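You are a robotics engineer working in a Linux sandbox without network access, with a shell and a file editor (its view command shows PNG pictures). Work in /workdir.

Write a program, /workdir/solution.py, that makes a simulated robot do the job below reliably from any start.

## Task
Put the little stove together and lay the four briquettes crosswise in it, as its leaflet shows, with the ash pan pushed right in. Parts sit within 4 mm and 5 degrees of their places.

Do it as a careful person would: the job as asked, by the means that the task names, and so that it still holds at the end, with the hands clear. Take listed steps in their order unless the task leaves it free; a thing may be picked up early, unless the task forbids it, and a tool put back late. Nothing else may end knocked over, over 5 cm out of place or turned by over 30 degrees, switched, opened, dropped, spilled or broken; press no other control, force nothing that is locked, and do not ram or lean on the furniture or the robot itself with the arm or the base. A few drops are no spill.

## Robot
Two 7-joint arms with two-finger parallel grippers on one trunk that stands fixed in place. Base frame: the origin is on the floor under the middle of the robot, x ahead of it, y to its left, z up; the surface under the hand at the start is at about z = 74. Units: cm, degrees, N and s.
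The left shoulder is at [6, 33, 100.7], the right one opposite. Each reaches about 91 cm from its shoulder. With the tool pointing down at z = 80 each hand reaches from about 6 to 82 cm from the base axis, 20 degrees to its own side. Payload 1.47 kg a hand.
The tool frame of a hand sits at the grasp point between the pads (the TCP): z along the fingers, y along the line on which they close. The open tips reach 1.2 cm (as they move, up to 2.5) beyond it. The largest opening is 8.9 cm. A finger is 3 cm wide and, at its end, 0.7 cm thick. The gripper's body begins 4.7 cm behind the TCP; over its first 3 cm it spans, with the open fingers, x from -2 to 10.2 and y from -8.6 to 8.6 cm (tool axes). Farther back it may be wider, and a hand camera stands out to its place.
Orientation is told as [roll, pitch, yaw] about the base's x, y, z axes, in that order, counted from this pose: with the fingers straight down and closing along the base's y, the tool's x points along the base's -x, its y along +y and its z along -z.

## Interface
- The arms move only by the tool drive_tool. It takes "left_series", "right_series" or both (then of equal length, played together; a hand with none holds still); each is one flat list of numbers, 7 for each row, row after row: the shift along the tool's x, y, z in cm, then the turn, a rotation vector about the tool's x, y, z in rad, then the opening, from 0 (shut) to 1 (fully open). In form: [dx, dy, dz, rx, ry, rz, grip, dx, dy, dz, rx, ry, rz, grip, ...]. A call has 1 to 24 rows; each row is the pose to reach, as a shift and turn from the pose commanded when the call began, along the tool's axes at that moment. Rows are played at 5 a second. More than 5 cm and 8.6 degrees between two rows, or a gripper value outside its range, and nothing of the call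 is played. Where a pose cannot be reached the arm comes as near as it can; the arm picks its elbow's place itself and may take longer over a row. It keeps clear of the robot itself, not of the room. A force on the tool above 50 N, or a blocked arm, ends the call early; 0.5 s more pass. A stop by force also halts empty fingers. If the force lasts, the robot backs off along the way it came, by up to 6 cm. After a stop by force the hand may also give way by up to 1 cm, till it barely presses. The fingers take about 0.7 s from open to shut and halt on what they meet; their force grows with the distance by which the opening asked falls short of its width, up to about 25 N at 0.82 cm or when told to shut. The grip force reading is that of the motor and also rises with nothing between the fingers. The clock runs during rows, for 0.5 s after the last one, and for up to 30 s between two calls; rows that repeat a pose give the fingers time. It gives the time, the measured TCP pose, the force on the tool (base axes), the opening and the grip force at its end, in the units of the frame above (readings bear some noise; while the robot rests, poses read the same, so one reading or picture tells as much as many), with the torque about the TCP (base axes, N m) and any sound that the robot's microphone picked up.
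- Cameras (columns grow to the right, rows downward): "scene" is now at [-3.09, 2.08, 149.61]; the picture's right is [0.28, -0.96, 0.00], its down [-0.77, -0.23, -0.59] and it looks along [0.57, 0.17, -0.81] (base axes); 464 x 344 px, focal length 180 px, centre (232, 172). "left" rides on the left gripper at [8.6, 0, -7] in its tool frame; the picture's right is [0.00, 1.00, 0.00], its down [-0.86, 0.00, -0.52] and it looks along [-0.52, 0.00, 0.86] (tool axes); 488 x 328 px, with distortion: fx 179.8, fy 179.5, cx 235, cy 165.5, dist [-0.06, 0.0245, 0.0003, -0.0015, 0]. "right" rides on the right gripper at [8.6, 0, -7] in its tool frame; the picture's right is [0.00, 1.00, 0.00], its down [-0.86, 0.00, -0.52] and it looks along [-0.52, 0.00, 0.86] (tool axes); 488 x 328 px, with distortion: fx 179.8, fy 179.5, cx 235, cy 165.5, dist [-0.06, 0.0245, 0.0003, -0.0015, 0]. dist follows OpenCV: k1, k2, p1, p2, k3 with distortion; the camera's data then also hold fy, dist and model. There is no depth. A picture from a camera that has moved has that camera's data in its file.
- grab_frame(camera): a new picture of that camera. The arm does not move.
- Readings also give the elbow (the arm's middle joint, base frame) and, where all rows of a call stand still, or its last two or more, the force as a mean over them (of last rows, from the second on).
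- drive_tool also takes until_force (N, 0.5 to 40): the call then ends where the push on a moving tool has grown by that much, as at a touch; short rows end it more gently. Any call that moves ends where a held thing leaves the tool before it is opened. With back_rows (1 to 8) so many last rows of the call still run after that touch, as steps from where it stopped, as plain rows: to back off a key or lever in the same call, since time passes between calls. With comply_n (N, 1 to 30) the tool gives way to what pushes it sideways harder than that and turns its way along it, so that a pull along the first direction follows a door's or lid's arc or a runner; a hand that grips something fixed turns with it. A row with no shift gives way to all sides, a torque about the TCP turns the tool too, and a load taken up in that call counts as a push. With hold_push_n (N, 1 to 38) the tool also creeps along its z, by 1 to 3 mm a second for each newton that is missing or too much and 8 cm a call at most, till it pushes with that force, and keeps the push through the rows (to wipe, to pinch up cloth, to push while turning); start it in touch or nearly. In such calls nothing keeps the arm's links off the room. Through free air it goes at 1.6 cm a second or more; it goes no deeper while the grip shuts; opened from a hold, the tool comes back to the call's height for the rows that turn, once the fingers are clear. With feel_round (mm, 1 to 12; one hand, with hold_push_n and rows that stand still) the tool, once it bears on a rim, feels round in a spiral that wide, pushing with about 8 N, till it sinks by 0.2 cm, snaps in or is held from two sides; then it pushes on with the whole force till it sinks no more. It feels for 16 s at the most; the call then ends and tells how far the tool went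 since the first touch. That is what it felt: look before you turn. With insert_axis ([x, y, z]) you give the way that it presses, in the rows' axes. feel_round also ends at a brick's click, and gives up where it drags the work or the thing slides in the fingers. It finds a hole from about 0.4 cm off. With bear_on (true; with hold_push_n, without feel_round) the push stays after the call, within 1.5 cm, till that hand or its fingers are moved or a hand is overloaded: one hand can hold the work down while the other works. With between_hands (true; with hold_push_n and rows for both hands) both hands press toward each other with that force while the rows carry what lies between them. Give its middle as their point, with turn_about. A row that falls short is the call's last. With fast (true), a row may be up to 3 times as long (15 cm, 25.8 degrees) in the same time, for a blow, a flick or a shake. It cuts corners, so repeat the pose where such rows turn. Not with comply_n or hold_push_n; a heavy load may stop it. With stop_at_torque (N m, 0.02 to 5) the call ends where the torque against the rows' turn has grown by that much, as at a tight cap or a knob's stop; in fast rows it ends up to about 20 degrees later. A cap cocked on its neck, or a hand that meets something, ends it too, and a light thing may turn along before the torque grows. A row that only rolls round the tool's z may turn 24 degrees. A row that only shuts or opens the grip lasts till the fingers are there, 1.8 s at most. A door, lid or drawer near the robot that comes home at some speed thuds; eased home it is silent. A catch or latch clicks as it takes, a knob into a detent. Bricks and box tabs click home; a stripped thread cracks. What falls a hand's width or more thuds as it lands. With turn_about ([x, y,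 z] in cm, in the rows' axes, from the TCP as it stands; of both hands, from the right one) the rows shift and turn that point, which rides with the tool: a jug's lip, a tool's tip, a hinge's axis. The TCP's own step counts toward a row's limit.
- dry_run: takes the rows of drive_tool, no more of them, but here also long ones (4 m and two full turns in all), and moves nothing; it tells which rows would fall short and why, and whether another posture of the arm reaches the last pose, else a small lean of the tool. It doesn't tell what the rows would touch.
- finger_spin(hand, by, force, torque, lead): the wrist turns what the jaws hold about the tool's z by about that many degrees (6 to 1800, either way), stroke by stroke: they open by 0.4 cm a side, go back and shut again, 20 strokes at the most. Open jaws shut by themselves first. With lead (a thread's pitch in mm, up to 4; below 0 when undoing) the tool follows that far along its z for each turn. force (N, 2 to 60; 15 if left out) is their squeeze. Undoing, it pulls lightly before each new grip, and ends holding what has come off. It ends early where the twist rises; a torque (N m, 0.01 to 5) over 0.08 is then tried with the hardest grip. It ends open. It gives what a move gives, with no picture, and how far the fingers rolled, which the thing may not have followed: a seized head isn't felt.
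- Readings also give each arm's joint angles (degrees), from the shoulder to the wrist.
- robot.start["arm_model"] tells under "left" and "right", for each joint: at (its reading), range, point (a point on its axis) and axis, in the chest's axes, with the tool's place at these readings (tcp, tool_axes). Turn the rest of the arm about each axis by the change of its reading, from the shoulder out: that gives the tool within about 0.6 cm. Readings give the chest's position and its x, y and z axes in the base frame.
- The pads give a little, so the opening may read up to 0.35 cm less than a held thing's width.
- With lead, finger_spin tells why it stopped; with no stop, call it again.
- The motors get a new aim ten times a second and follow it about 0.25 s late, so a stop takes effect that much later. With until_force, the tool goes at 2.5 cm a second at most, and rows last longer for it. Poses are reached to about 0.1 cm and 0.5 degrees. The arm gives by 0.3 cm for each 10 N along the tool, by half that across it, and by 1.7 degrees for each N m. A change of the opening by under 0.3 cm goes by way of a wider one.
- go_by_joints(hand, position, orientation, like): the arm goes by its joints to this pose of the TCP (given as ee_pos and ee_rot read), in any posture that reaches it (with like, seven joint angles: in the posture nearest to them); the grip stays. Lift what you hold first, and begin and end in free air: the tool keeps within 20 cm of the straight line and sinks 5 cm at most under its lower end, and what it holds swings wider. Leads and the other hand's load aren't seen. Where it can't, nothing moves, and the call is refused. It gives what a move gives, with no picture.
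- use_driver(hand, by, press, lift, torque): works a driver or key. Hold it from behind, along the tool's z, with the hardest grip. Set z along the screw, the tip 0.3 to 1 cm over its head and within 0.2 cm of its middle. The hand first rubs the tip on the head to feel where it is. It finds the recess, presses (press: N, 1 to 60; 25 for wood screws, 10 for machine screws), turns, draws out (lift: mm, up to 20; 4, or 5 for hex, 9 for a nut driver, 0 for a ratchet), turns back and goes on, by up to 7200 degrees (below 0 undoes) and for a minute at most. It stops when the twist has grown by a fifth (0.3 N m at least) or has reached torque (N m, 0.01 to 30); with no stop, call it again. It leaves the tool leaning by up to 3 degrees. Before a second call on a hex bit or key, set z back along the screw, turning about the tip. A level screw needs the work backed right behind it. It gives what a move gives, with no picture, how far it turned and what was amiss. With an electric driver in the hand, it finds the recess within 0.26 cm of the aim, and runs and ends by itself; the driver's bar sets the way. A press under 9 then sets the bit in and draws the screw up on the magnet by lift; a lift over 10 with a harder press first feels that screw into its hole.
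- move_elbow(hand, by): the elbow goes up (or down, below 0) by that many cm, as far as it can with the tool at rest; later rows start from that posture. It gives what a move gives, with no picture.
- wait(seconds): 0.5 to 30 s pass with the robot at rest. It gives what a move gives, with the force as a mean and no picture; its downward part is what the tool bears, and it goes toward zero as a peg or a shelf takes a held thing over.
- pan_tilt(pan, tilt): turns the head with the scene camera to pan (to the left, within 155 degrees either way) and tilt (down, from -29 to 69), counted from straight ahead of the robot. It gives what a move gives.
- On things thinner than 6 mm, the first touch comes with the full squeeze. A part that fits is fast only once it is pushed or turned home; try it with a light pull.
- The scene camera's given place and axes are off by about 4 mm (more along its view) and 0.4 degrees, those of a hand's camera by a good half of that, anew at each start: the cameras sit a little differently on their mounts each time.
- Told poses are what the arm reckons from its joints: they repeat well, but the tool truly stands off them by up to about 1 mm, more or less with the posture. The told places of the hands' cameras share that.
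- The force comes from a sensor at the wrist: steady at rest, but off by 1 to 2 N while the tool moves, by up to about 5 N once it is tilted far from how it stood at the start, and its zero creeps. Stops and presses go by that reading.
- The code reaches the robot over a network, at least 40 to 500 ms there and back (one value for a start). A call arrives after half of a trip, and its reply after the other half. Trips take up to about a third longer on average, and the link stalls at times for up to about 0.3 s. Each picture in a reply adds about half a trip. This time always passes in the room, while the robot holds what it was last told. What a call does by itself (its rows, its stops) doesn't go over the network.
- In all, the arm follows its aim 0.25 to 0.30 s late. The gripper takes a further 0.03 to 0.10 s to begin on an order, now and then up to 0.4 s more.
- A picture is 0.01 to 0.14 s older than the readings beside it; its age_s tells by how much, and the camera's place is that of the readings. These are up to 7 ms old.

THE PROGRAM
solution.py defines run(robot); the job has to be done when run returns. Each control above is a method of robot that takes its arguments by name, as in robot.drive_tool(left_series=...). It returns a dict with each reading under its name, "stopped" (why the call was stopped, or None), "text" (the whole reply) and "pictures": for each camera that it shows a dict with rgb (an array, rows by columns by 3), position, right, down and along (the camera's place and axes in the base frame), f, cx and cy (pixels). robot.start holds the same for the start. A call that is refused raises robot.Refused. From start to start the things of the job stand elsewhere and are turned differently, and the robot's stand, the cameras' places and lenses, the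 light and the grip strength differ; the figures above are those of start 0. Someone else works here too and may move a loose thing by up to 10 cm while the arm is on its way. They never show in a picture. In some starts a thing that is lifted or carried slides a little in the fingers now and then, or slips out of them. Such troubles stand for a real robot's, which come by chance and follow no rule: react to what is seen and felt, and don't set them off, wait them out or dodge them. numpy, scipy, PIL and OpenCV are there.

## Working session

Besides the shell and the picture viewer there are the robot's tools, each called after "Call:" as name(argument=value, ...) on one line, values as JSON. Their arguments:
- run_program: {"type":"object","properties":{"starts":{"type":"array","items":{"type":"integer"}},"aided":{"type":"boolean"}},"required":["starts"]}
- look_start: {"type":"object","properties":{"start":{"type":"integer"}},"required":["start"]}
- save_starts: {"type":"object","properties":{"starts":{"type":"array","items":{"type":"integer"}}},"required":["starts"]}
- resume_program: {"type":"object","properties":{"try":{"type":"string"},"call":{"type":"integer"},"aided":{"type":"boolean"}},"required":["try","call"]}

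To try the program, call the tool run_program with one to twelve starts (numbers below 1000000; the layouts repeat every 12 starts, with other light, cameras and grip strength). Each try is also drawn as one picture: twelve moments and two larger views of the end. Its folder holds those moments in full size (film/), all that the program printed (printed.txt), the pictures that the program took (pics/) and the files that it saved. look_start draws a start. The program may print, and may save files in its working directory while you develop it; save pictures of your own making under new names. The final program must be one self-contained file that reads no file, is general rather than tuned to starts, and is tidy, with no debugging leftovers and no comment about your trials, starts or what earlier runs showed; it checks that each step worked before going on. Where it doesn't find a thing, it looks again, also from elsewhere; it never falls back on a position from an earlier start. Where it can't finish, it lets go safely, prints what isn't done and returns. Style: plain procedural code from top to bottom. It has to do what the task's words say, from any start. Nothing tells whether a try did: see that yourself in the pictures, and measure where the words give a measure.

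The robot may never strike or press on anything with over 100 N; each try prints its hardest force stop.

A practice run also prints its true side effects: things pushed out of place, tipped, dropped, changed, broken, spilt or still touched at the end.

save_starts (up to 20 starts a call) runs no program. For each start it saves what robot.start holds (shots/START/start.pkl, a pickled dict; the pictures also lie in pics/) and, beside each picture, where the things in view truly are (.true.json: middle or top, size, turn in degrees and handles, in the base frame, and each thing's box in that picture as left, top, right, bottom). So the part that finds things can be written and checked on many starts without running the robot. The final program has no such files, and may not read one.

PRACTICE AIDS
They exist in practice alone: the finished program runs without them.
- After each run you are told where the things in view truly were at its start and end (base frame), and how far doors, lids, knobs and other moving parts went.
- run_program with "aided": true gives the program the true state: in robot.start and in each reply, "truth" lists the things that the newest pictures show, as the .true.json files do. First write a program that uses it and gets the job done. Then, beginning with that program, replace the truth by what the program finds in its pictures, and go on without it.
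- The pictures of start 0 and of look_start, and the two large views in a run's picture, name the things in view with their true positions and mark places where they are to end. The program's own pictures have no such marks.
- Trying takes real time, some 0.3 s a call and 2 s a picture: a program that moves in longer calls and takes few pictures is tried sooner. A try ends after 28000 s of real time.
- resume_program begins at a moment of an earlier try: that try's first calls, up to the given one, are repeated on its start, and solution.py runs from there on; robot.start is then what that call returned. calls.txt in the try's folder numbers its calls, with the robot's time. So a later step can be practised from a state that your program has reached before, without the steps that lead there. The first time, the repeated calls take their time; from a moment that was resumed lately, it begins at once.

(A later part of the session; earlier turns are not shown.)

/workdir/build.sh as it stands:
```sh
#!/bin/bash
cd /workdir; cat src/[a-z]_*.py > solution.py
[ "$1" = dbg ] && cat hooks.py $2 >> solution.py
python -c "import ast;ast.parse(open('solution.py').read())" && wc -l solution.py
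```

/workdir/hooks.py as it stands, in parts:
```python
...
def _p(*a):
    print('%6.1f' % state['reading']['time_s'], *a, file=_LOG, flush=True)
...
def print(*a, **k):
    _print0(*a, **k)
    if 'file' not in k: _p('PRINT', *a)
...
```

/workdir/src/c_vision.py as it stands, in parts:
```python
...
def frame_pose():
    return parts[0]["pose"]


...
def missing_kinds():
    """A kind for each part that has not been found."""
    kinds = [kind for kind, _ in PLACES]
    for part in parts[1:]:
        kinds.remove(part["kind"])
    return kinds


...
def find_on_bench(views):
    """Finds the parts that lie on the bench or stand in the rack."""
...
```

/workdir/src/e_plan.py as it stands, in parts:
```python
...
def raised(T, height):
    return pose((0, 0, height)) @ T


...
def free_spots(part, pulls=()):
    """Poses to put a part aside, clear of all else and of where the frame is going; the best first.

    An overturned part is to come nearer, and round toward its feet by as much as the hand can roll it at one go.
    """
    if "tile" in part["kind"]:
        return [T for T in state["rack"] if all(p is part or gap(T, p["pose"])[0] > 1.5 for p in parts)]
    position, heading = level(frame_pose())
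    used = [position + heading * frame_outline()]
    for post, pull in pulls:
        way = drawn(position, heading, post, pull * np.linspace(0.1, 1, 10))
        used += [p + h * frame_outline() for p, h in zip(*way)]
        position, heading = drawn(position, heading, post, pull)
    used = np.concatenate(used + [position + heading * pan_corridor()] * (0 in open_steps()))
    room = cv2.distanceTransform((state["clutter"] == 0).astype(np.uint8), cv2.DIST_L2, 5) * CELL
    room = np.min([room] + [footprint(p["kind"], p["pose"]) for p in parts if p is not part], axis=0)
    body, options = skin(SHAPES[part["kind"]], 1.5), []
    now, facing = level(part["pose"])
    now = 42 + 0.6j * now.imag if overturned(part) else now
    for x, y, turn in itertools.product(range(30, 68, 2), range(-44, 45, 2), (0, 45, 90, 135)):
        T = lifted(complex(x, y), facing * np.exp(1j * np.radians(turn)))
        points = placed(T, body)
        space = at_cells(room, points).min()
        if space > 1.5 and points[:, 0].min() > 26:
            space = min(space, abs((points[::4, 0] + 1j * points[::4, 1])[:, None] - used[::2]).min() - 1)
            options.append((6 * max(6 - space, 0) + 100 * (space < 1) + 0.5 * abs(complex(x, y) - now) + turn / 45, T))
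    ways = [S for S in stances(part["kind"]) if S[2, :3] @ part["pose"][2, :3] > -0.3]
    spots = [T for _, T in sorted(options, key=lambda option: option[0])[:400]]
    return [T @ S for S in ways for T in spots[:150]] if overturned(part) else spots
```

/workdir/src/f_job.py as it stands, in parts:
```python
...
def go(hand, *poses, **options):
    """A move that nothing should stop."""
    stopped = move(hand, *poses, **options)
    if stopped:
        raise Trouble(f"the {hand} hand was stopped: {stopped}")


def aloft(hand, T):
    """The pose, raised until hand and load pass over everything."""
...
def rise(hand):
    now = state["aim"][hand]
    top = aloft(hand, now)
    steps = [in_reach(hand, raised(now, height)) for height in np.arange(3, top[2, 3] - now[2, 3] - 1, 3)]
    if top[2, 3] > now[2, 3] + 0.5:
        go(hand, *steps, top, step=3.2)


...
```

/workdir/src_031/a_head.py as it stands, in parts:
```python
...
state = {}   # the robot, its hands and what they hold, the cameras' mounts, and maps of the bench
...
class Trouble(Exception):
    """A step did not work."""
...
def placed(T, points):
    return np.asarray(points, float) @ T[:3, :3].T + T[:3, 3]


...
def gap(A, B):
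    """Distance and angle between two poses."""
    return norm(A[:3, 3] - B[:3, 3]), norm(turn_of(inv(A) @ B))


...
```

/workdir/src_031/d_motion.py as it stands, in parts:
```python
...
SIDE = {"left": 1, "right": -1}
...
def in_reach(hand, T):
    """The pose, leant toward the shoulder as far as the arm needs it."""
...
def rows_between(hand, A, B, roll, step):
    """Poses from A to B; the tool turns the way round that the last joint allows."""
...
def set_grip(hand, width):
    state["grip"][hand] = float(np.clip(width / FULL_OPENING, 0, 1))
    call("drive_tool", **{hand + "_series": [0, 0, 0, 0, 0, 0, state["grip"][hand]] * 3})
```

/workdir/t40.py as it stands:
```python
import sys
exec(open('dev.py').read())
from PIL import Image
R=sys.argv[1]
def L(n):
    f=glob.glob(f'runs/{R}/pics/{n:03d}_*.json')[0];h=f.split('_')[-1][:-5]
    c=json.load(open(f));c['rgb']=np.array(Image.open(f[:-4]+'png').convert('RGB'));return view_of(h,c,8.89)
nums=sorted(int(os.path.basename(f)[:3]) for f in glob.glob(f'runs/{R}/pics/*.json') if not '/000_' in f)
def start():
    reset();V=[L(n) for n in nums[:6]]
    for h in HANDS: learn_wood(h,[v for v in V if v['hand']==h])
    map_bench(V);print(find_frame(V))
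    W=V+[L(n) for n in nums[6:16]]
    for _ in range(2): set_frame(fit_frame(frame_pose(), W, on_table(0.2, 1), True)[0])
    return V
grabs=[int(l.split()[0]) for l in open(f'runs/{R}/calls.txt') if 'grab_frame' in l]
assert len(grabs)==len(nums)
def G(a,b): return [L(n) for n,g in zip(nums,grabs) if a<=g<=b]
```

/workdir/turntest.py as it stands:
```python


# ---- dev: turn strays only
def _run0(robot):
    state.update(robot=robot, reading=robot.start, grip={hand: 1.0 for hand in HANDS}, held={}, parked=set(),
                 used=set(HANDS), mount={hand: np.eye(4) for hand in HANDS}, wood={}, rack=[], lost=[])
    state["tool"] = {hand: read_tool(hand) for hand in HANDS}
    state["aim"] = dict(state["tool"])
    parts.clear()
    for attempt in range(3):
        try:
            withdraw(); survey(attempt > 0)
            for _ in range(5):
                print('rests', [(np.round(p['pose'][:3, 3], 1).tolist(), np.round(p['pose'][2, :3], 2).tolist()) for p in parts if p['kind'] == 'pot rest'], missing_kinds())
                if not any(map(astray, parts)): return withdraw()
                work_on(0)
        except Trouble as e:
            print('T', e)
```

Call:
resume_program(try="runs/032_start1", call=80, aided=true)

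```text
start 1: the program ran to its end; ended at 504 s after 129 calls; force stops 0; side effects: stove rest was dropped, not set down; stove rest was dropped, not set down; picture: runs/033_start1/film.png
truly, at the start (base frame, cm): stove frame middle [63.5, 8.5, 81.5], turned -87.0 degrees; ash pan middle [41.7, 25.3, 75.8], turned -79.0 degrees; grate middle [46.4, 46.9, 74.8], turned -16.0 degrees; test briquette middle [72.8, -4.5, 75.7], turned -3.0 degrees; test briquette middle [71.6, -10.3, 75.7], turned -179.0 degrees; test briquette middle [72.1, -16.2, 75.7], turned -5.0 degrees; test briquette middle [74.6, -22.7, 75.7], turned -171.0 degrees; narrow clay tile middle [65.5, 36.0, 79.0], turned -76.0 degrees; narrow clay tile middle [68.8, 36.8, 79.0], turned -76.0 degrees; wide clay tile middle [72.2, 37.6, 79.0], turned -76.0 degrees; wide clay tile middle [75.5, 38.4, 79.0], turned -76.0 degrees; pot rest middle [47.1, -11.4, 75.0], turned 22.0 degrees; pot rest middle [60.1, -14.1, 75.0], turned -167.0 degrees; wrapped briquette middle [42.0, 73.7, 75.9], turned 4.0 degrees; wrapped briquette middle [42.0, 81.1, 75.9], turned 2.0 degrees; ejector disc middle [50.5, -31.5, 74.8], turned -90.0 degrees
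truly, at the end (base frame, cm): stove frame middle [63.5, 8.5, 81.5], turned -87.0 degrees; ash pan middle [41.7, 25.3, 75.8], turned -79.0 degrees; grate middle [46.4, 46.9, 74.8], turned -16.0 degrees; test briquette middle [72.8, -4.5, 75.7], turned -3.0 degrees; test briquette middle [71.6, -10.3, 75.7], turned -179.0 degrees; test briquette middle [74.0, -15.9, 75.8], turned -8.0 degrees; test briquette middle [74.6, -22.7, 75.7], turned -171.0 degrees; narrow clay tile middle [65.5, 36.0, 79.0], turned -76.0 degrees; narrow clay tile middle [68.8, 36.8, 79.0], turned -76.0 degrees; wide clay tile middle [72.2, 37.6, 79.0], turned -76.0 degrees; wide clay tile middle [75.5, 38.4, 79.0], turned -76.0 degrees; pot rest middle [41.3, -9.8, 75.0], turned 67.0 degrees; pot rest middle [63.9, -12.9, 75.0], turned -156.0 degrees; guide plate middle [51.3, -59.0, 75.7], turned -90.0 degrees; plate rest middle [51.3, -59.0, 74.6], turned -90.0 degrees; wrapped briquette middle [42.0, 73.7, 75.9], turned 4.0 degrees
rests [([62.1, -13.9, 74.2], [0.0, 0.0, 1.0]), ([43.8, -12.8, 75.4], [-0.0, 0.37, -0.93])] []
rests [([62.1, -13.9, 74.2], [-0.0, 0.0, 1.0]), ([41.8, -8.5, 75.1], [-0.0, 1.0, 0.0])] []
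rests [([42.0, -8.1, 74.1], [0.0, 0.0, 1.0]), ([62.1, -13.8, 74.2], [0.0, 0.0, 1.0])] []
```

```bash
cd /workdir && grep -n -A42 ">> set_aside" runs/033_start1/log.txt | cut -c1-190 | grep -v " look " | head -80
```

```text
51: 262.2 >> set_aside pot rest 
52- 262.2    grasp pot rest [ 43.78 -12.83] 0.6 right lean 55 x -0.0 across -0 w 7.4 0.4s
53- 262.2 >> take pot rest right   
54- 295.6 #42 drive l 13  [ 36.09  55.1  105.94] [   0.2    0.  -144.1] F [-0.2 -0.2 -0.2] T [ 0.02 -0.02  0.  ] op 8.89 J [-43 122  19]  
55- 297.5 #43 go_by l 0 {'position': [36, 55, 106]} [ 35.97  55.04 105.99] [   0.1    0.2 -144.2] F [-0.2 -0.2  0.1] T [ 0.03 -0.03  0.  ] op 8.89 J [ -1 123   0]  
56- 300.6 #44 drive r 12  [ 47.42 -11.3   94.36] [   0.1  -32.8 -157.6] F [ 0.2 -0.1 -0.5] T [ 0.    0.08 -0.02] op 8.75 J [32 81 14]  
58- 300.6    fit2 measure_loose pot rest share 0.81 moved [ 0.16 -0.    0.04] [ 0.02 -0.32  0.8 ] ERR [ 0.08 -0.22  2.26] -179.5 tilt 158.0/158 0.1s
59- 300.6    fit3 measure_loose pot rest share 0.81 moved [ 0.   -0.01  0.01] [0.02 0.   0.01] ERR [ 0.08 -0.23  2.25] -179.5 tilt 158.0/158 0.1s
60- 306.9 #46 drive r 5 {'until_force': 8} [ 47.4  -11.23  81.17] [   0.2  -33.  -158.7] F [-0.3  0.  -0.3] T [-0.01  0.    0.01] op 8.75 J [30 90 16]  
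62- 306.9    fit4 measure_loose pot rest share 0.87 moved [-0.01 -0.02  0.01] [0.   0.   0.01] ERR [ 0.09 -0.23  2.25] -179.5 tilt 158.0/158 0.1s
63- 306.9    fit5 measure_loose pot rest share 0.91 moved [-0.02 -0.01 -0.  ] [-0.01 -0.01  0.02] ERR [ 0.11 -0.24  2.24] -179.6 tilt 158.0/158 0.1s
64- 309.7 #48 drive r 6 {'until_force': 6} [ 47.36 -11.25  76.66] [   0.2  -33.  -158.8] F [ 0.3  0.3 -0.5] T [-0.05  0.1   0.  ] op 8.75 J [29 91 16]  
65- 311.1 #49 drive r 3  [ 47.36 -11.24  76.65] [   0.2  -33.1 -158.7] F [ 0.4  0.1 -0.8] T [-0.06  0.12  0.06] op 7.42 J [29 91 16]  
67- 311.1    fit6 take pot rest share 0.71 moved [-0.11 -0.05 -0.  ] [0.04 0.24 0.08] ERR [ 0.02 -0.34  2.23] -179.6 tilt 158.0/158 0.1s
68- 312.9 #51 drive r 5  [ 47.41 -11.34  79.65] [   0.   -33.2 -158.7] F [ 0.2 -0.4 -4.1] T [ 0.04  0.05 -0.04] op 7.42 J [29 90 16]  
69- 312.9 >> put_down right 
70- 314.6 #52 drive r 5  [ 47.4  -11.35  94.37] [   0.   -33.3 -158.6] F [ 0.3 -0.1 -3.7] T [ 0.01  0.06 -0.01] op 7.42 J [33 80 15]  
71- 318.2 #53 drive r 14  [41.97 -8.3  96.47] [  -0.1   34.9 -112.8] F [ 0.6 -1.1 -2.6] T [0.11 0.11 0.08] op 7.42 J [ 30 146 -82]  
72- 324.6 #54 drive r 8 {'until_force': 8} [41.87 -8.24 81.99] [  -0.2   34.9 -112.8] F [ 0.8 -0.9 -2.2] T [0.06 0.15 0.1 ] op 7.42 J [  33  147 -117]  
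73- 327.7 #55 drive r 12 {'until_force': 3} [41.97 -8.18 79.06] [   0.2   34.9 -112.5] F [ 1.2 -0.8 -2.3] T [0.06 0.2  0.12] op 7.42 J [  32  144 -130] stopped in row 12 (right hand): the fo
74- 327.7 >> release right 
75- 328.9 #56 drive r 3  [41.94 -8.26 79.04] [  -0.1   35.4 -112.7] F [ 1.2 -0.8  0.2] T [0.08 0.18 0.12] op 7.78 J [  32  144 -131]  
76- 330.1 #57 drive r 3  [41.94 -8.25 79.03] [  -0.1   35.3 -112.7] F [ 1.2 -0.9  0.4] T [0.09 0.18 0.12] op 8.06 J [  32  144 -131]  
77- 331.6 #58 drive r 4  [41.97 -8.25 83.57] [  -0.1   35.3 -112.7] F [ 0.6 -1.2  0.2] T [0.14 0.09 0.07] op 8.06 J [  32  148 -112]  
78- 331.6 >> survey
79- 333.0 #59 drive r 4  [41.93 -8.35 94.34] [  -0.1   35.3 -112.7] F [ 1.  -0.7 -0.2] T [0.09 0.13 0.09] op 8.03 J [ 29 148 -85]  
80- 334.5 #60 drive r 4  [ 41.09 -24.82 100.35] [ -0.2  20.3 -98.9] F [ 0.3 -0.6 -0.3] T [0.08 0.07 0.01] op 8.89 J [ 13 138 -94]  
82- 338.1 #62 drive r 13  [ 62.39 -28.43 100.3 ] [  -0.4   19.9 -175.2] F [ 0.4 -1.   0.7] T [0.15 0.12 0.05] op 8.89 J [ 28 114   1]  
84- 341.0 #64 drive r 7  [ 57.2   -0.07 100.45] [ -0.1  20.1 148.1] F [ 0.1 -0.5  0.5] T [0.1  0.06 0.01] op 8.89 J [36 86 87]  
86- 344.7 #66 drive r 13  [ 36.08 -55.11 106.08] [  0.   -0.2 143.9] F [ 0.6 -0.2  0. ] T [ 0.03  0.11 -0.01] op 8.89 J [-12 122   4]  
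87- 346.5 #67 go_by r 0 {'position': [36, -55, 106]} [ 36.03 -55.05 106.03] [  0.   -0.1 144. ] F [ 0.1 -0.3  0.2] T [ 0.05  0.04 -0.01] op 8.89 J [ -2 122   0]  
88- 350.5 #68 drive l 17  [ 40.17  30.41 100.41] [ -0.3  20.1 107. ] F [-0.4  0.1  0.3] T [-0.01 -0.04  0.02] op 8.89 J [ -7 142 -86]  
90- 354.1 #70 drive l 13  [ 62.3   33.93 100.55] [  -0.1   20.1 -179. ] F [0.  0.1 0.2] T [-0.02  0.02  0.  ] op 8.89 J [  7 114   1]  
92- 356.3 #72 drive l 7  [ 57.45   5.61 100.38] [   0.    20.  -143.1] F [0.  0.4 0.2] T [-0.05  0.01 -0.02] op 8.89 J [19 94 83]  
--
109: 375.4 >> set_aside pot rest 
110- 375.4    grasp pot rest [41.8 -8.5] 8.4 right lean 45 x -0.0 across -0 w 7.4 0.8s
111- 375.4 >> take pot rest right   
112- 398.9 #85 drive l 13  [ 35.91  55.06 106.08] [   0.    0. -144.] F [-0.2 -0.2  0.2] T [0.02 0.01 0.  ] op 8.89 J [-24 122   8]  
113- 400.3 #86 go_by l 0 {'position': [36, 55, 106]} [ 35.99  55.05 105.98] [   0.    -0.1 -144.1] F [-0.1  0.2  0. ] T [-0.02  0.    0.01] op 8.89 J [ -1 122   0]  
114- 404.7 #87 drive r 19  [42.79 -6.24 94.9 ] [   0.2  -45.1 -113.1] F [ 0.5 -0.6 -0.8] T [-0.01  0.09 -0.07] op 8.89 J [42 75 -8]  
116- 404.7    fit8 measure_loose pot rest share 0.90 moved [-0.13 -0.07  0.21] [-0.   0.3  0. ] ERR [0.06 1.13 1.04] -179.5 tilt 90.0/90 0.1s
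117- 404.7    fit9 measure_loose pot rest share 0.90 moved [-0.   -0.02 -0.01] [-0.01  0.    0.01] ERR [0.06 1.12 1.02] -179.5 tilt 90.0/90 0.1s
118- 410.2 #89 drive r 4 {'until_force': 8} [42.98 -6.08 83.49] [   0.   -44.9 -112.4] F [-0.3 -0.3 -0.1] T [ 0.03 -0.01  0.01] op 8.89 J [40 82 -4]  
120- 410.2    fit10 measure_loose pot rest share 0.95 moved [ 0.01 -0.04 -0.02] [-0.03 -0.05 -0.01] ERR [0.05 1.11 1.  ] -179.6 tilt 90.0/90 0.1s
121- 410.2    fit11 measure_loose pot rest share 0.96 moved [ 0. -0. -0.] [-0.01 -0.01 -0.02] ERR [0.05 1.1  0.99] -179.6 tilt 90.0/90 0.1s
122- 413.1 #91 drive r 6 {'until_force': 6} [42.99 -6.09 78.96] [   0.   -44.9 -112.5] F [-0.3 -0.3 -0.3] T [ 0.01 -0.01  0.02] op 8.89 J [38 83 -2]  
123- 414.5 #92 drive r 3  [42.98 -6.08 78.99] [  -0.1  -44.9 -112.4] F [-0.4  0.   0. ] T [ 0.01  0.04 -0.02] op 7.42 J [39 83 -2]  
125- 414.5    fit12 take pot rest share 0.81 moved [-0.13  0.01 -0.03] [-0.04 -0.05 -0.11] ERR [0.06 3.03 1.01] -5.5 tilt 89.9/90 0.1s
126- 416.4 #94 drive r 5  [42.96 -6.08 82.02] [  -0.1  -44.8 -112.4] F [-0.7 -0.3 -3.2] T [ 0.04 -0.06  0.05] op 7.42 J [39 83 -3]  
127- 416.4 >> put_down right 
128- 418.0 #95 drive r 5  [42.96 -6.08 96.36] [  -0.2  -44.9 -112.3] F [ 0.  -0.4 -3.9] T [-0.01  0.03 -0.01] op 7.42 J [42 73 -9]  
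129- 421.1 #96 drive r 12  [ 40.51 -11.66  94.32] [   0.    44.7 -112.7] F [ 0.5 -0.7 -2.7] T [0.   0.11 0.09] op 7.42 J [  18  156 -102]  
130- 427.6 #97 drive r 8 {'until_force': 8} [ 40.54 -11.67  79.51] [   0.1   45.  -112.7] F [ 0.6 -1.2 -2.4] T [0.02 0.14 0.11] op 7.42 J [  19  152 -148]  
131- 430.6 #98 drive r 12 {'until_force': 3} [ 40.5  -11.58  76.52] [   0.1   45.1 -112.7] F [-0.1 -1.1 -0.6] T [ 0.04 -0.06  0.12] op 7.42 J [  18  150 -157] stopped in row 12 (right hand):
132- 430.6 >> release right 
133- 431.9 #99 drive r 3  [ 40.49 -11.71  76.51] [   0.1   45.2 -112.7] F [ 0.5 -1.2  0. ] T [0.13 0.06 0.11] op 7.78 J [  18  150 -157]  
134- 433.1 #100 drive r 3  [ 40.49 -11.71  76.51] [   0.1   45.2 -112.7] F [ 0.5 -1.2  0. ] T [0.13 0.06 0.11] op 8.03 J [  18  150 -157]  
135- 434.5 #101 drive r 4  [ 40.41 -11.69  81.01] [   0.1   45.2 -112.6] F [ 0.1 -1.   0.3] T [0.09 0.05 0.07] op 8.03 J [  19  154 -143]  
136- 434.5 >> survey
137- 436.1 #102 drive r 5  [ 40.52 -11.71  94.33] [   0.1   45.2 -112.7] F [ 0.5 -1.   0.3] T [0.07 0.08 0.09] op 8.03 J [  17  156 -103]  
138- 438.0 #103 drive r 6  [ 41.18 -24.79 100.44] [  0.2  20.1 -98.8] F [ 0.2 -0.4 -0.2] T [0.07 0.05 0.02] op 8.86 J [ 10 138 -92]  
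140- 441.5 #105 drive r 13  [ 62.34 -28.49 100.38] [  -0.3   19.9 -175.3] F [ 0.  -1.1  0.4] T [0.14 0.05 0.06] op 8.86 J [ 26 114   1]  
142- 444.5 #107 drive r 7  [ 57.19  -0.13 100.37] [  0.   20.1 148.2] F [-0.4 -0.8  0. ] T [ 0.12 -0.03  0.05] op 8.86 J [34 86 86]  
144- 448.6 #109 drive r 13  [ 36.04 -54.8  106.06] [  0.1  -0.1 144. ] F [-0.3 -0.3 -0.5] T [ 0.05 -0.02  0.  ] op 8.86 J [-13 122   5]  
145- 450.5 #110 go_by r 0 {'position': [36, -55, 106]} [ 36.02 -55.   106.01] [  0.1  -0.1 144. ] F [-0.2 -0.5 -0.1] T [ 0.09 -0.02  0.01] op 8.86 J [ -1 122   0]  
146- 454.5 #111 drive l 17  [ 40.26  30.38 100.44] [  0.2  19.8 107.3] F [-0.1  0.2  0.2] T [-0.04  0.    0.01] op 8.89 J [ -7 141 -85]  
148- 457.9 #113 drive l 13  [ 62.31  33.91 100.49] [   0.1   20.  -179. ] F [0.  0.1 0.4] T [-0.02  0.02  0.  ] op 8.89 J [  6 114   0]  
150- 460.1 #115 drive l 7  [ 57.49   5.7  100.53] [   0.1   20.3 -142.8] F [0.5 0.1 0.3] T [-0.02  0.07  0.02] op 8.89 J [19 94 84]  
```

Call:
resume_program(try="runs/032_start3", call=99, aided=true)

```text
start 3: the program ran to its end; ended at 564 s after 129 calls; force stops 0; side effects: none; picture: runs/034_start3/film.png
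truly, at the start (base frame, cm): stove frame middle [66.2, 2.8, 81.5], turned -89.0 degrees; ash pan middle [39.3, 14.8, 75.8], turned -48.0 degrees; grate middle [50.9, 39.8, 74.8], turned 165.0 degrees; test briquette middle [72.0, -9.3, 75.7], turned 0.0 degrees; test briquette middle [72.9, -14.9, 75.7], turned 175.0 degrees; test briquette middle [75.6, -20.7, 75.7], turned 2.0 degrees; test briquette middle [71.4, -27.6, 75.7], turned -170.0 degrees; narrow clay tile middle [64.7, 25.3, 79.0], turned -67.0 degrees; narrow clay tile middle [67.8, 26.7, 79.0], turned -67.0 degrees; wide clay tile middle [70.9, 28.0, 79.0], turned -67.0 degrees; wide clay tile middle [74.1, 29.4, 79.0], turned -67.0 degrees; pot rest middle [42.6, -8.4, 75.0], turned 93.0 degrees; pot rest middle [58.2, -16.8, 75.0], turned -161.0 degrees; wrapped briquette middle [42.0, 68.7, 75.9], turned 4.0 degrees; address label middle [59.5, 80.5, 81.5], turned -90.0 degrees; wrapped briquette middle [42.0, 76.1, 75.9], turned 2.0 degrees
truly, at the end (base frame, cm): stove frame middle [66.2, 2.8, 81.5], turned -89.0 degrees; ash pan middle [39.3, 14.8, 75.8], turned -48.0 degrees; grate middle [50.9, 39.8, 74.8], turned 165.0 degrees; test briquette middle [72.0, -9.3, 75.7], turned 0.0 degrees; test briquette middle [72.9, -14.9, 75.7], turned 175.0 degrees; test briquette middle [75.6, -20.7, 75.7], turned 2.0 degrees; test briquette middle [71.4, -27.6, 75.7], turned -170.0 degrees; narrow clay tile middle [64.7, 25.3, 79.0], turned -67.0 degrees; narrow clay tile middle [67.8, 26.7, 79.0], turned -67.0 degrees; wide clay tile middle [70.9, 28.0, 79.0], turned -67.0 degrees; wide clay tile middle [74.1, 29.4, 79.0], turned -67.0 degrees; pot rest middle [39.8, -14.0, 75.0], turned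 81.0 degrees; pot rest middle [60.4, -16.0, 75.0], turned -156.0 degrees; wrapped briquette middle [42.0, 68.7, 75.9], turned 4.0 degrees; guide plate middle [51.3, -64.0, 75.7], turned -90.0 degrees; ejector disc middle [50.0, -44.5, 74.8], turned -90.0 degrees
rests [([58.3, -16.8, 74.0], [0.0, 0.0, 1.0]), ([43.1, -9.4, 75.3], [0.0, 0.37, -0.93])] []
rests [([58.3, -16.8, 74.1], [0.0, 0.0, 1.0]), ([39.8, -12.4, 74.9], [0.0, 1.0, -0.0])] []
rests [([58.3, -16.8, 74.1], [0.0, 0.0, 1.0]), ([39.9, -12.0, 74.1], [0.0, 0.0, 1.0])] []
```

Call:
resume_program(try="runs/032_start6", call=97, aided=true)

```text
start 6: the program ran to its end; ended at 494 s after 84 calls; force stops 0; side effects: none; picture: runs/035_start6/film.png
truly, at the start (base frame, cm): stove frame middle [65.3, 9.0, 81.5], turned -90.0 degrees; ash pan middle [54.7, 27.0, 75.8], turned -90.0 degrees; grate middle [49.3, 45.7, 74.8], turned 134.0 degrees; test briquette middle [64.8, -3.9, 75.7], turned -11.0 degrees; test briquette middle [73.1, -13.3, 75.7], turned -109.0 degrees; test briquette middle [60.1, -18.7, 75.7], turned -81.0 degrees; test briquette middle [72.0, -21.7, 75.7], turned -180.0 degrees; narrow clay tile middle [66.9, 39.5, 79.0], turned -90.0 degrees; narrow clay tile middle [70.3, 39.5, 79.0], turned -90.0 degrees; wide clay tile middle [73.7, 39.5, 79.0], turned -90.0 degrees; wide clay tile middle [77.1, 39.5, 79.0], turned -90.0 degrees; pot rest middle [48.8, -15.3, 75.0], turned 28.0 degrees; pot rest middle [39.2, 7.0, 75.0], turned -19.0 degrees; wrapped briquette middle [42.0, 73.7, 75.9], turned 4.0 degrees; wrapped briquette middle [42.0, 81.1, 75.9], turned 2.0 degrees; firelighter box middle [58.0, 73.5, 75.5], turned -2.0 degrees
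truly, at the end (base frame, cm): stove frame middle [65.3, 9.0, 81.5], turned -90.0 degrees; ash pan middle [54.7, 27.0, 75.8], turned -90.0 degrees; grate middle [49.3, 45.7, 74.8], turned 134.0 degrees; test briquette middle [64.8, -3.9, 75.7], turned -11.0 degrees; test briquette middle [73.1, -13.3, 75.7], turned -109.0 degrees; test briquette middle [60.1, -18.7, 75.7], turned -81.0 degrees; test briquette middle [72.0, -21.7, 75.7], turned -180.0 degrees; narrow clay tile middle [66.9, 39.5, 79.0], turned -90.0 degrees; narrow clay tile middle [70.3, 39.5, 79.0], turned -90.0 degrees; wide clay tile middle [73.7, 39.5, 79.0], turned -90.0 degrees; wide clay tile middle [77.1, 39.5, 79.0], turned -90.0 degrees; pot rest middle [45.4, -17.1, 75.0], turned 30.0 degrees; pot rest middle [30.0, 3.1, 75.0], turned 22.0 degrees; guide plate middle [51.3, -59.0, 75.7], turned -90.0 degrees; plate rest middle [51.3, -59.0, 74.6], turned -90.0 degrees; wrapped briquette middle [42.0, 73.7, 75.9], turned 4.0 degrees
rests [([47.3, -16.0, 74.0], [0.0, -0.0, 1.0]), ([34.5, 8.6, 74.8], [0.0, 1.0, -0.0])] []
rests [([32.1, 3.9, 73.9], [0.0, -0.0, 1.0]), ([47.3, -16.1, 74.0], [0.0, -0.0, 1.0])] []
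```

```bash
cd /workdir && sed -i 's/now = 42 + 0.6j \* now.imag/now = 46 + 0.6j * now.imag/' src/e_plan.py && cat > t46.py <<'EOF'
exec(open('t40.py').read())
V=start()
f0=fit;rec=[]
def fit(kind,T,*a,**k):
    r=f0(kind,T,*a,**k)
    if kind=='pot rest': rec.append(r)
    return r
c0=candidates;sc=[]
def candidates(kind,*a):
    r=c0(kind,*a)
    if kind=='pot rest': sc.extend(s for s,_ in r for _ in range(4))
    return r
t=time.process_time();find_on_bench(V)
o=[]
for p in parts:
    if p['kind']=='pot rest':
        near=[(i%4,s+r[1]) for i,(s,r) in enumerate(zip(sc,rec)) if gap(r[0],p['pose'])[0]<5]
        o.append((round(p['pose'][2,2],1),[round(float(max(v for k,v in near if k==j)),2) for j in range(4)]))
print(R,missing_kinds(),o,round(time.process_time()-t))
EOF
export OMP_NUM_THREADS=1; (for s in 55 56 57 58 59 60 61 62 63 64 65 66; do python t46.py 031_start$s | tail -1; done > o1.txt) & (for s in 43 44 45 46 47 48 49 50 51 52 53 54; do python t46.py 020_start$s | tail -1; done > o2.txt); wait; cat o1.txt o2.txt | sed 's/np.float64//g'
```

```text
Still running in the background as job /tmp/bash_jobs.1000/2829550872f5 (pid 10449).
```

```bash
cat /tmp/bash_jobs.1000/2829550872f5/stdout /tmp/bash_jobs.1000/2829550872f5/stderr
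```

```text
031_start55 [] [((1.0), [1.71, 1.14, 1.27, 1.44]), ((1.0), [1.67, 1.2, 1.29, 1.39])] 18
031_start56 [] [((1.0), [1.71, 1.15, 1.23, 1.5]), ((1.0), [1.6, 1.08, 1.18, 1.45])] 19
031_start57 [] [((1.0), [1.75, 1.26, 1.25, 1.57]), ((1.0), [1.72, 1.23, 1.18, 1.51])] 16
031_start58 [] [((1.0), [1.67, 1.14, 1.23, 1.52]), ((1.0), [1.63, 1.26, 1.25, 1.42])] 16
031_start59 [] [((1.0), [1.68, 1.22, 1.13, 1.45]), ((1.0), [1.66, 1.11, 1.13, 1.37])] 17
031_start60 [] [((1.0), [1.71, 1.09, 1.14, 1.42]), ((1.0), [1.67, 1.25, 1.22, 1.48])] 18
031_start61 [] [((1.0), [1.73, 1.22, 1.3, 1.49]), ((1.0), [1.72, 1.22, 1.21, 1.56])] 16
031_start62 [] [((1.0), [1.62, 1.22, 1.17, 1.45]), ((1.0), [1.62, 1.13, 1.12, 1.39])] 17
031_start63 [] [((1.0), [1.76, 1.21, 1.3, 1.57]), ((1.0), [1.72, 1.12, 1.08, 1.51])] 17
031_start64 [] [((1.0), [1.72, 1.18, 1.25, 1.49]), ((1.0), [1.62, 1.06, 1.06, 1.29])] 18
031_start65 [] [((1.0), [1.7, 1.29, 1.28, 1.44]), ((1.0), [1.69, 1.11, 1.18, 1.41])] 19
031_start66 [] [((1.0), [1.75, 1.27, 1.33, 1.52]), ((1.0), [1.69, 1.01, 1.13, 1.52])] 19
020_start43 [] [((1.0), [1.61, 1.24, 1.28, 1.38]), ((1.0), [1.6, 1.13, 1.27, 1.36])] 17
020_start44 [] [((1.0), [1.73, 1.17, 1.24, 1.55]), ((1.0), [1.69, 1.14, 1.05, 1.52])] 20
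020_start45 [] [((1.0), [1.68, 1.24, 1.22, 1.49]), ((1.0), [1.62, 1.28, 1.17, 1.42])] 16
020_start46 [] [((1.0), [1.74, 1.16, 1.21, 1.62]), ((1.0), [1.71, 1.29, 1.29, 1.41])] 16
020_start47 [] [((1.0), [1.73, 1.27, 1.24, 1.6]), ((1.0), [1.66, 1.15, 1.14, 1.44])] 16
020_start48 [] [((1.0), [1.7, 1.14, 1.23, 1.51]), ((1.0), [1.68, 1.2, 1.14, 1.48])] 19
020_start49 [] [((1.0), [1.71, 1.06, 1.28, 1.41]), ((1.0), [1.68, 1.16, 1.16, 1.44])] 16
020_start50 [] [((1.0), [1.69, 1.16, 1.25, 1.5]), ((1.0), [1.66, 1.21, 1.11, 1.55])] 16
020_start51 [] [((1.0), [1.77, 1.2, 1.23, 1.53]), ((1.0), [1.72, 1.11, 1.04, 1.52])] 17
020_start52 [] [((1.0), [1.73, 1.21, 1.32, 1.54]), ((1.0), [1.67, 1.15, 1.13, 1.35])] 18
020_start53 [] [((1.0), [1.7, 1.29, 1.31, 1.48]), ((1.0), [1.67, 1.04, 1.12, 1.47])] 21
020_start54 [] [((1.0), [1.72, 1.23, 1.25, 1.52]), ((1.0), [1.72, 1.13, 1.2, 1.56])] 21
```

```bash
cd /workdir && cat > drops2.py <<'EOF'


# ---- dev: deliberate drops during the rise or the carry
_DROPS = {'narrow tile': 1, 'wide tile': 1, 'pot rest': 3}
_travel0 = travel
def travel(hand, T, width=None):
    part = state['held'].get(hand)
    if part and sys._getframe(1).f_code.co_name in ('lower_in', 'slide_in') and _DROPS.get(part['kind'], 0) > 0:
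        _DROPS[part['kind']] -= 1
        rng = np.random.default_rng(int(abs(part['pose'][0, 3]) * 1000))
        u = rng.uniform(0.5, 1.3 if 'tile' in part['kind'] else 2)
        now = state['aim'][hand]
        if u < 1:
            go(hand, in_reach(hand, raised(now, u * (aloft(hand, now)[2, 3] - now[2, 3]))), step=3.2)
        else:
            rise(hand)
            rows = rows_between(hand, state['aim'][hand], aloft(hand, T), SIDE[hand] * state['reading'][hand + '_joint angles'][6], 1.0)[0]
            go(hand, rows[int((u - 1) * (len(rows) - 1))], step=3.2)
        _p('DROP', part['kind'], u, part['pose'][:3, 3], placed(inv(frame_pose()), part['pose'][:3, 3]))
        state['held'].pop(hand); set_grip(hand, part['hold'].wide)
        raise Trouble('dropped')
    _travel0(hand, T, width)
EOF
./build.sh dbg drops2.py; cat ev.sh
```

```text
1825 solution.py
#!/bin/bash
# ev.sh NNN : events of a batch
for d in /workdir/runs/$1_start*; do echo "$(basename $d): pulls $(grep -c '>> pull_frame' $d/log.txt) $(grep -h 'PRINT Look\|PRINT Not\|PRINT The hands\|>> centre\|>> set_aside\|>> find_fallen' $d/log.txt | sed -e 's/PRINT Looking again, as the//' -e 's/  */ /g' | tr '\n' ';')"; done
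```

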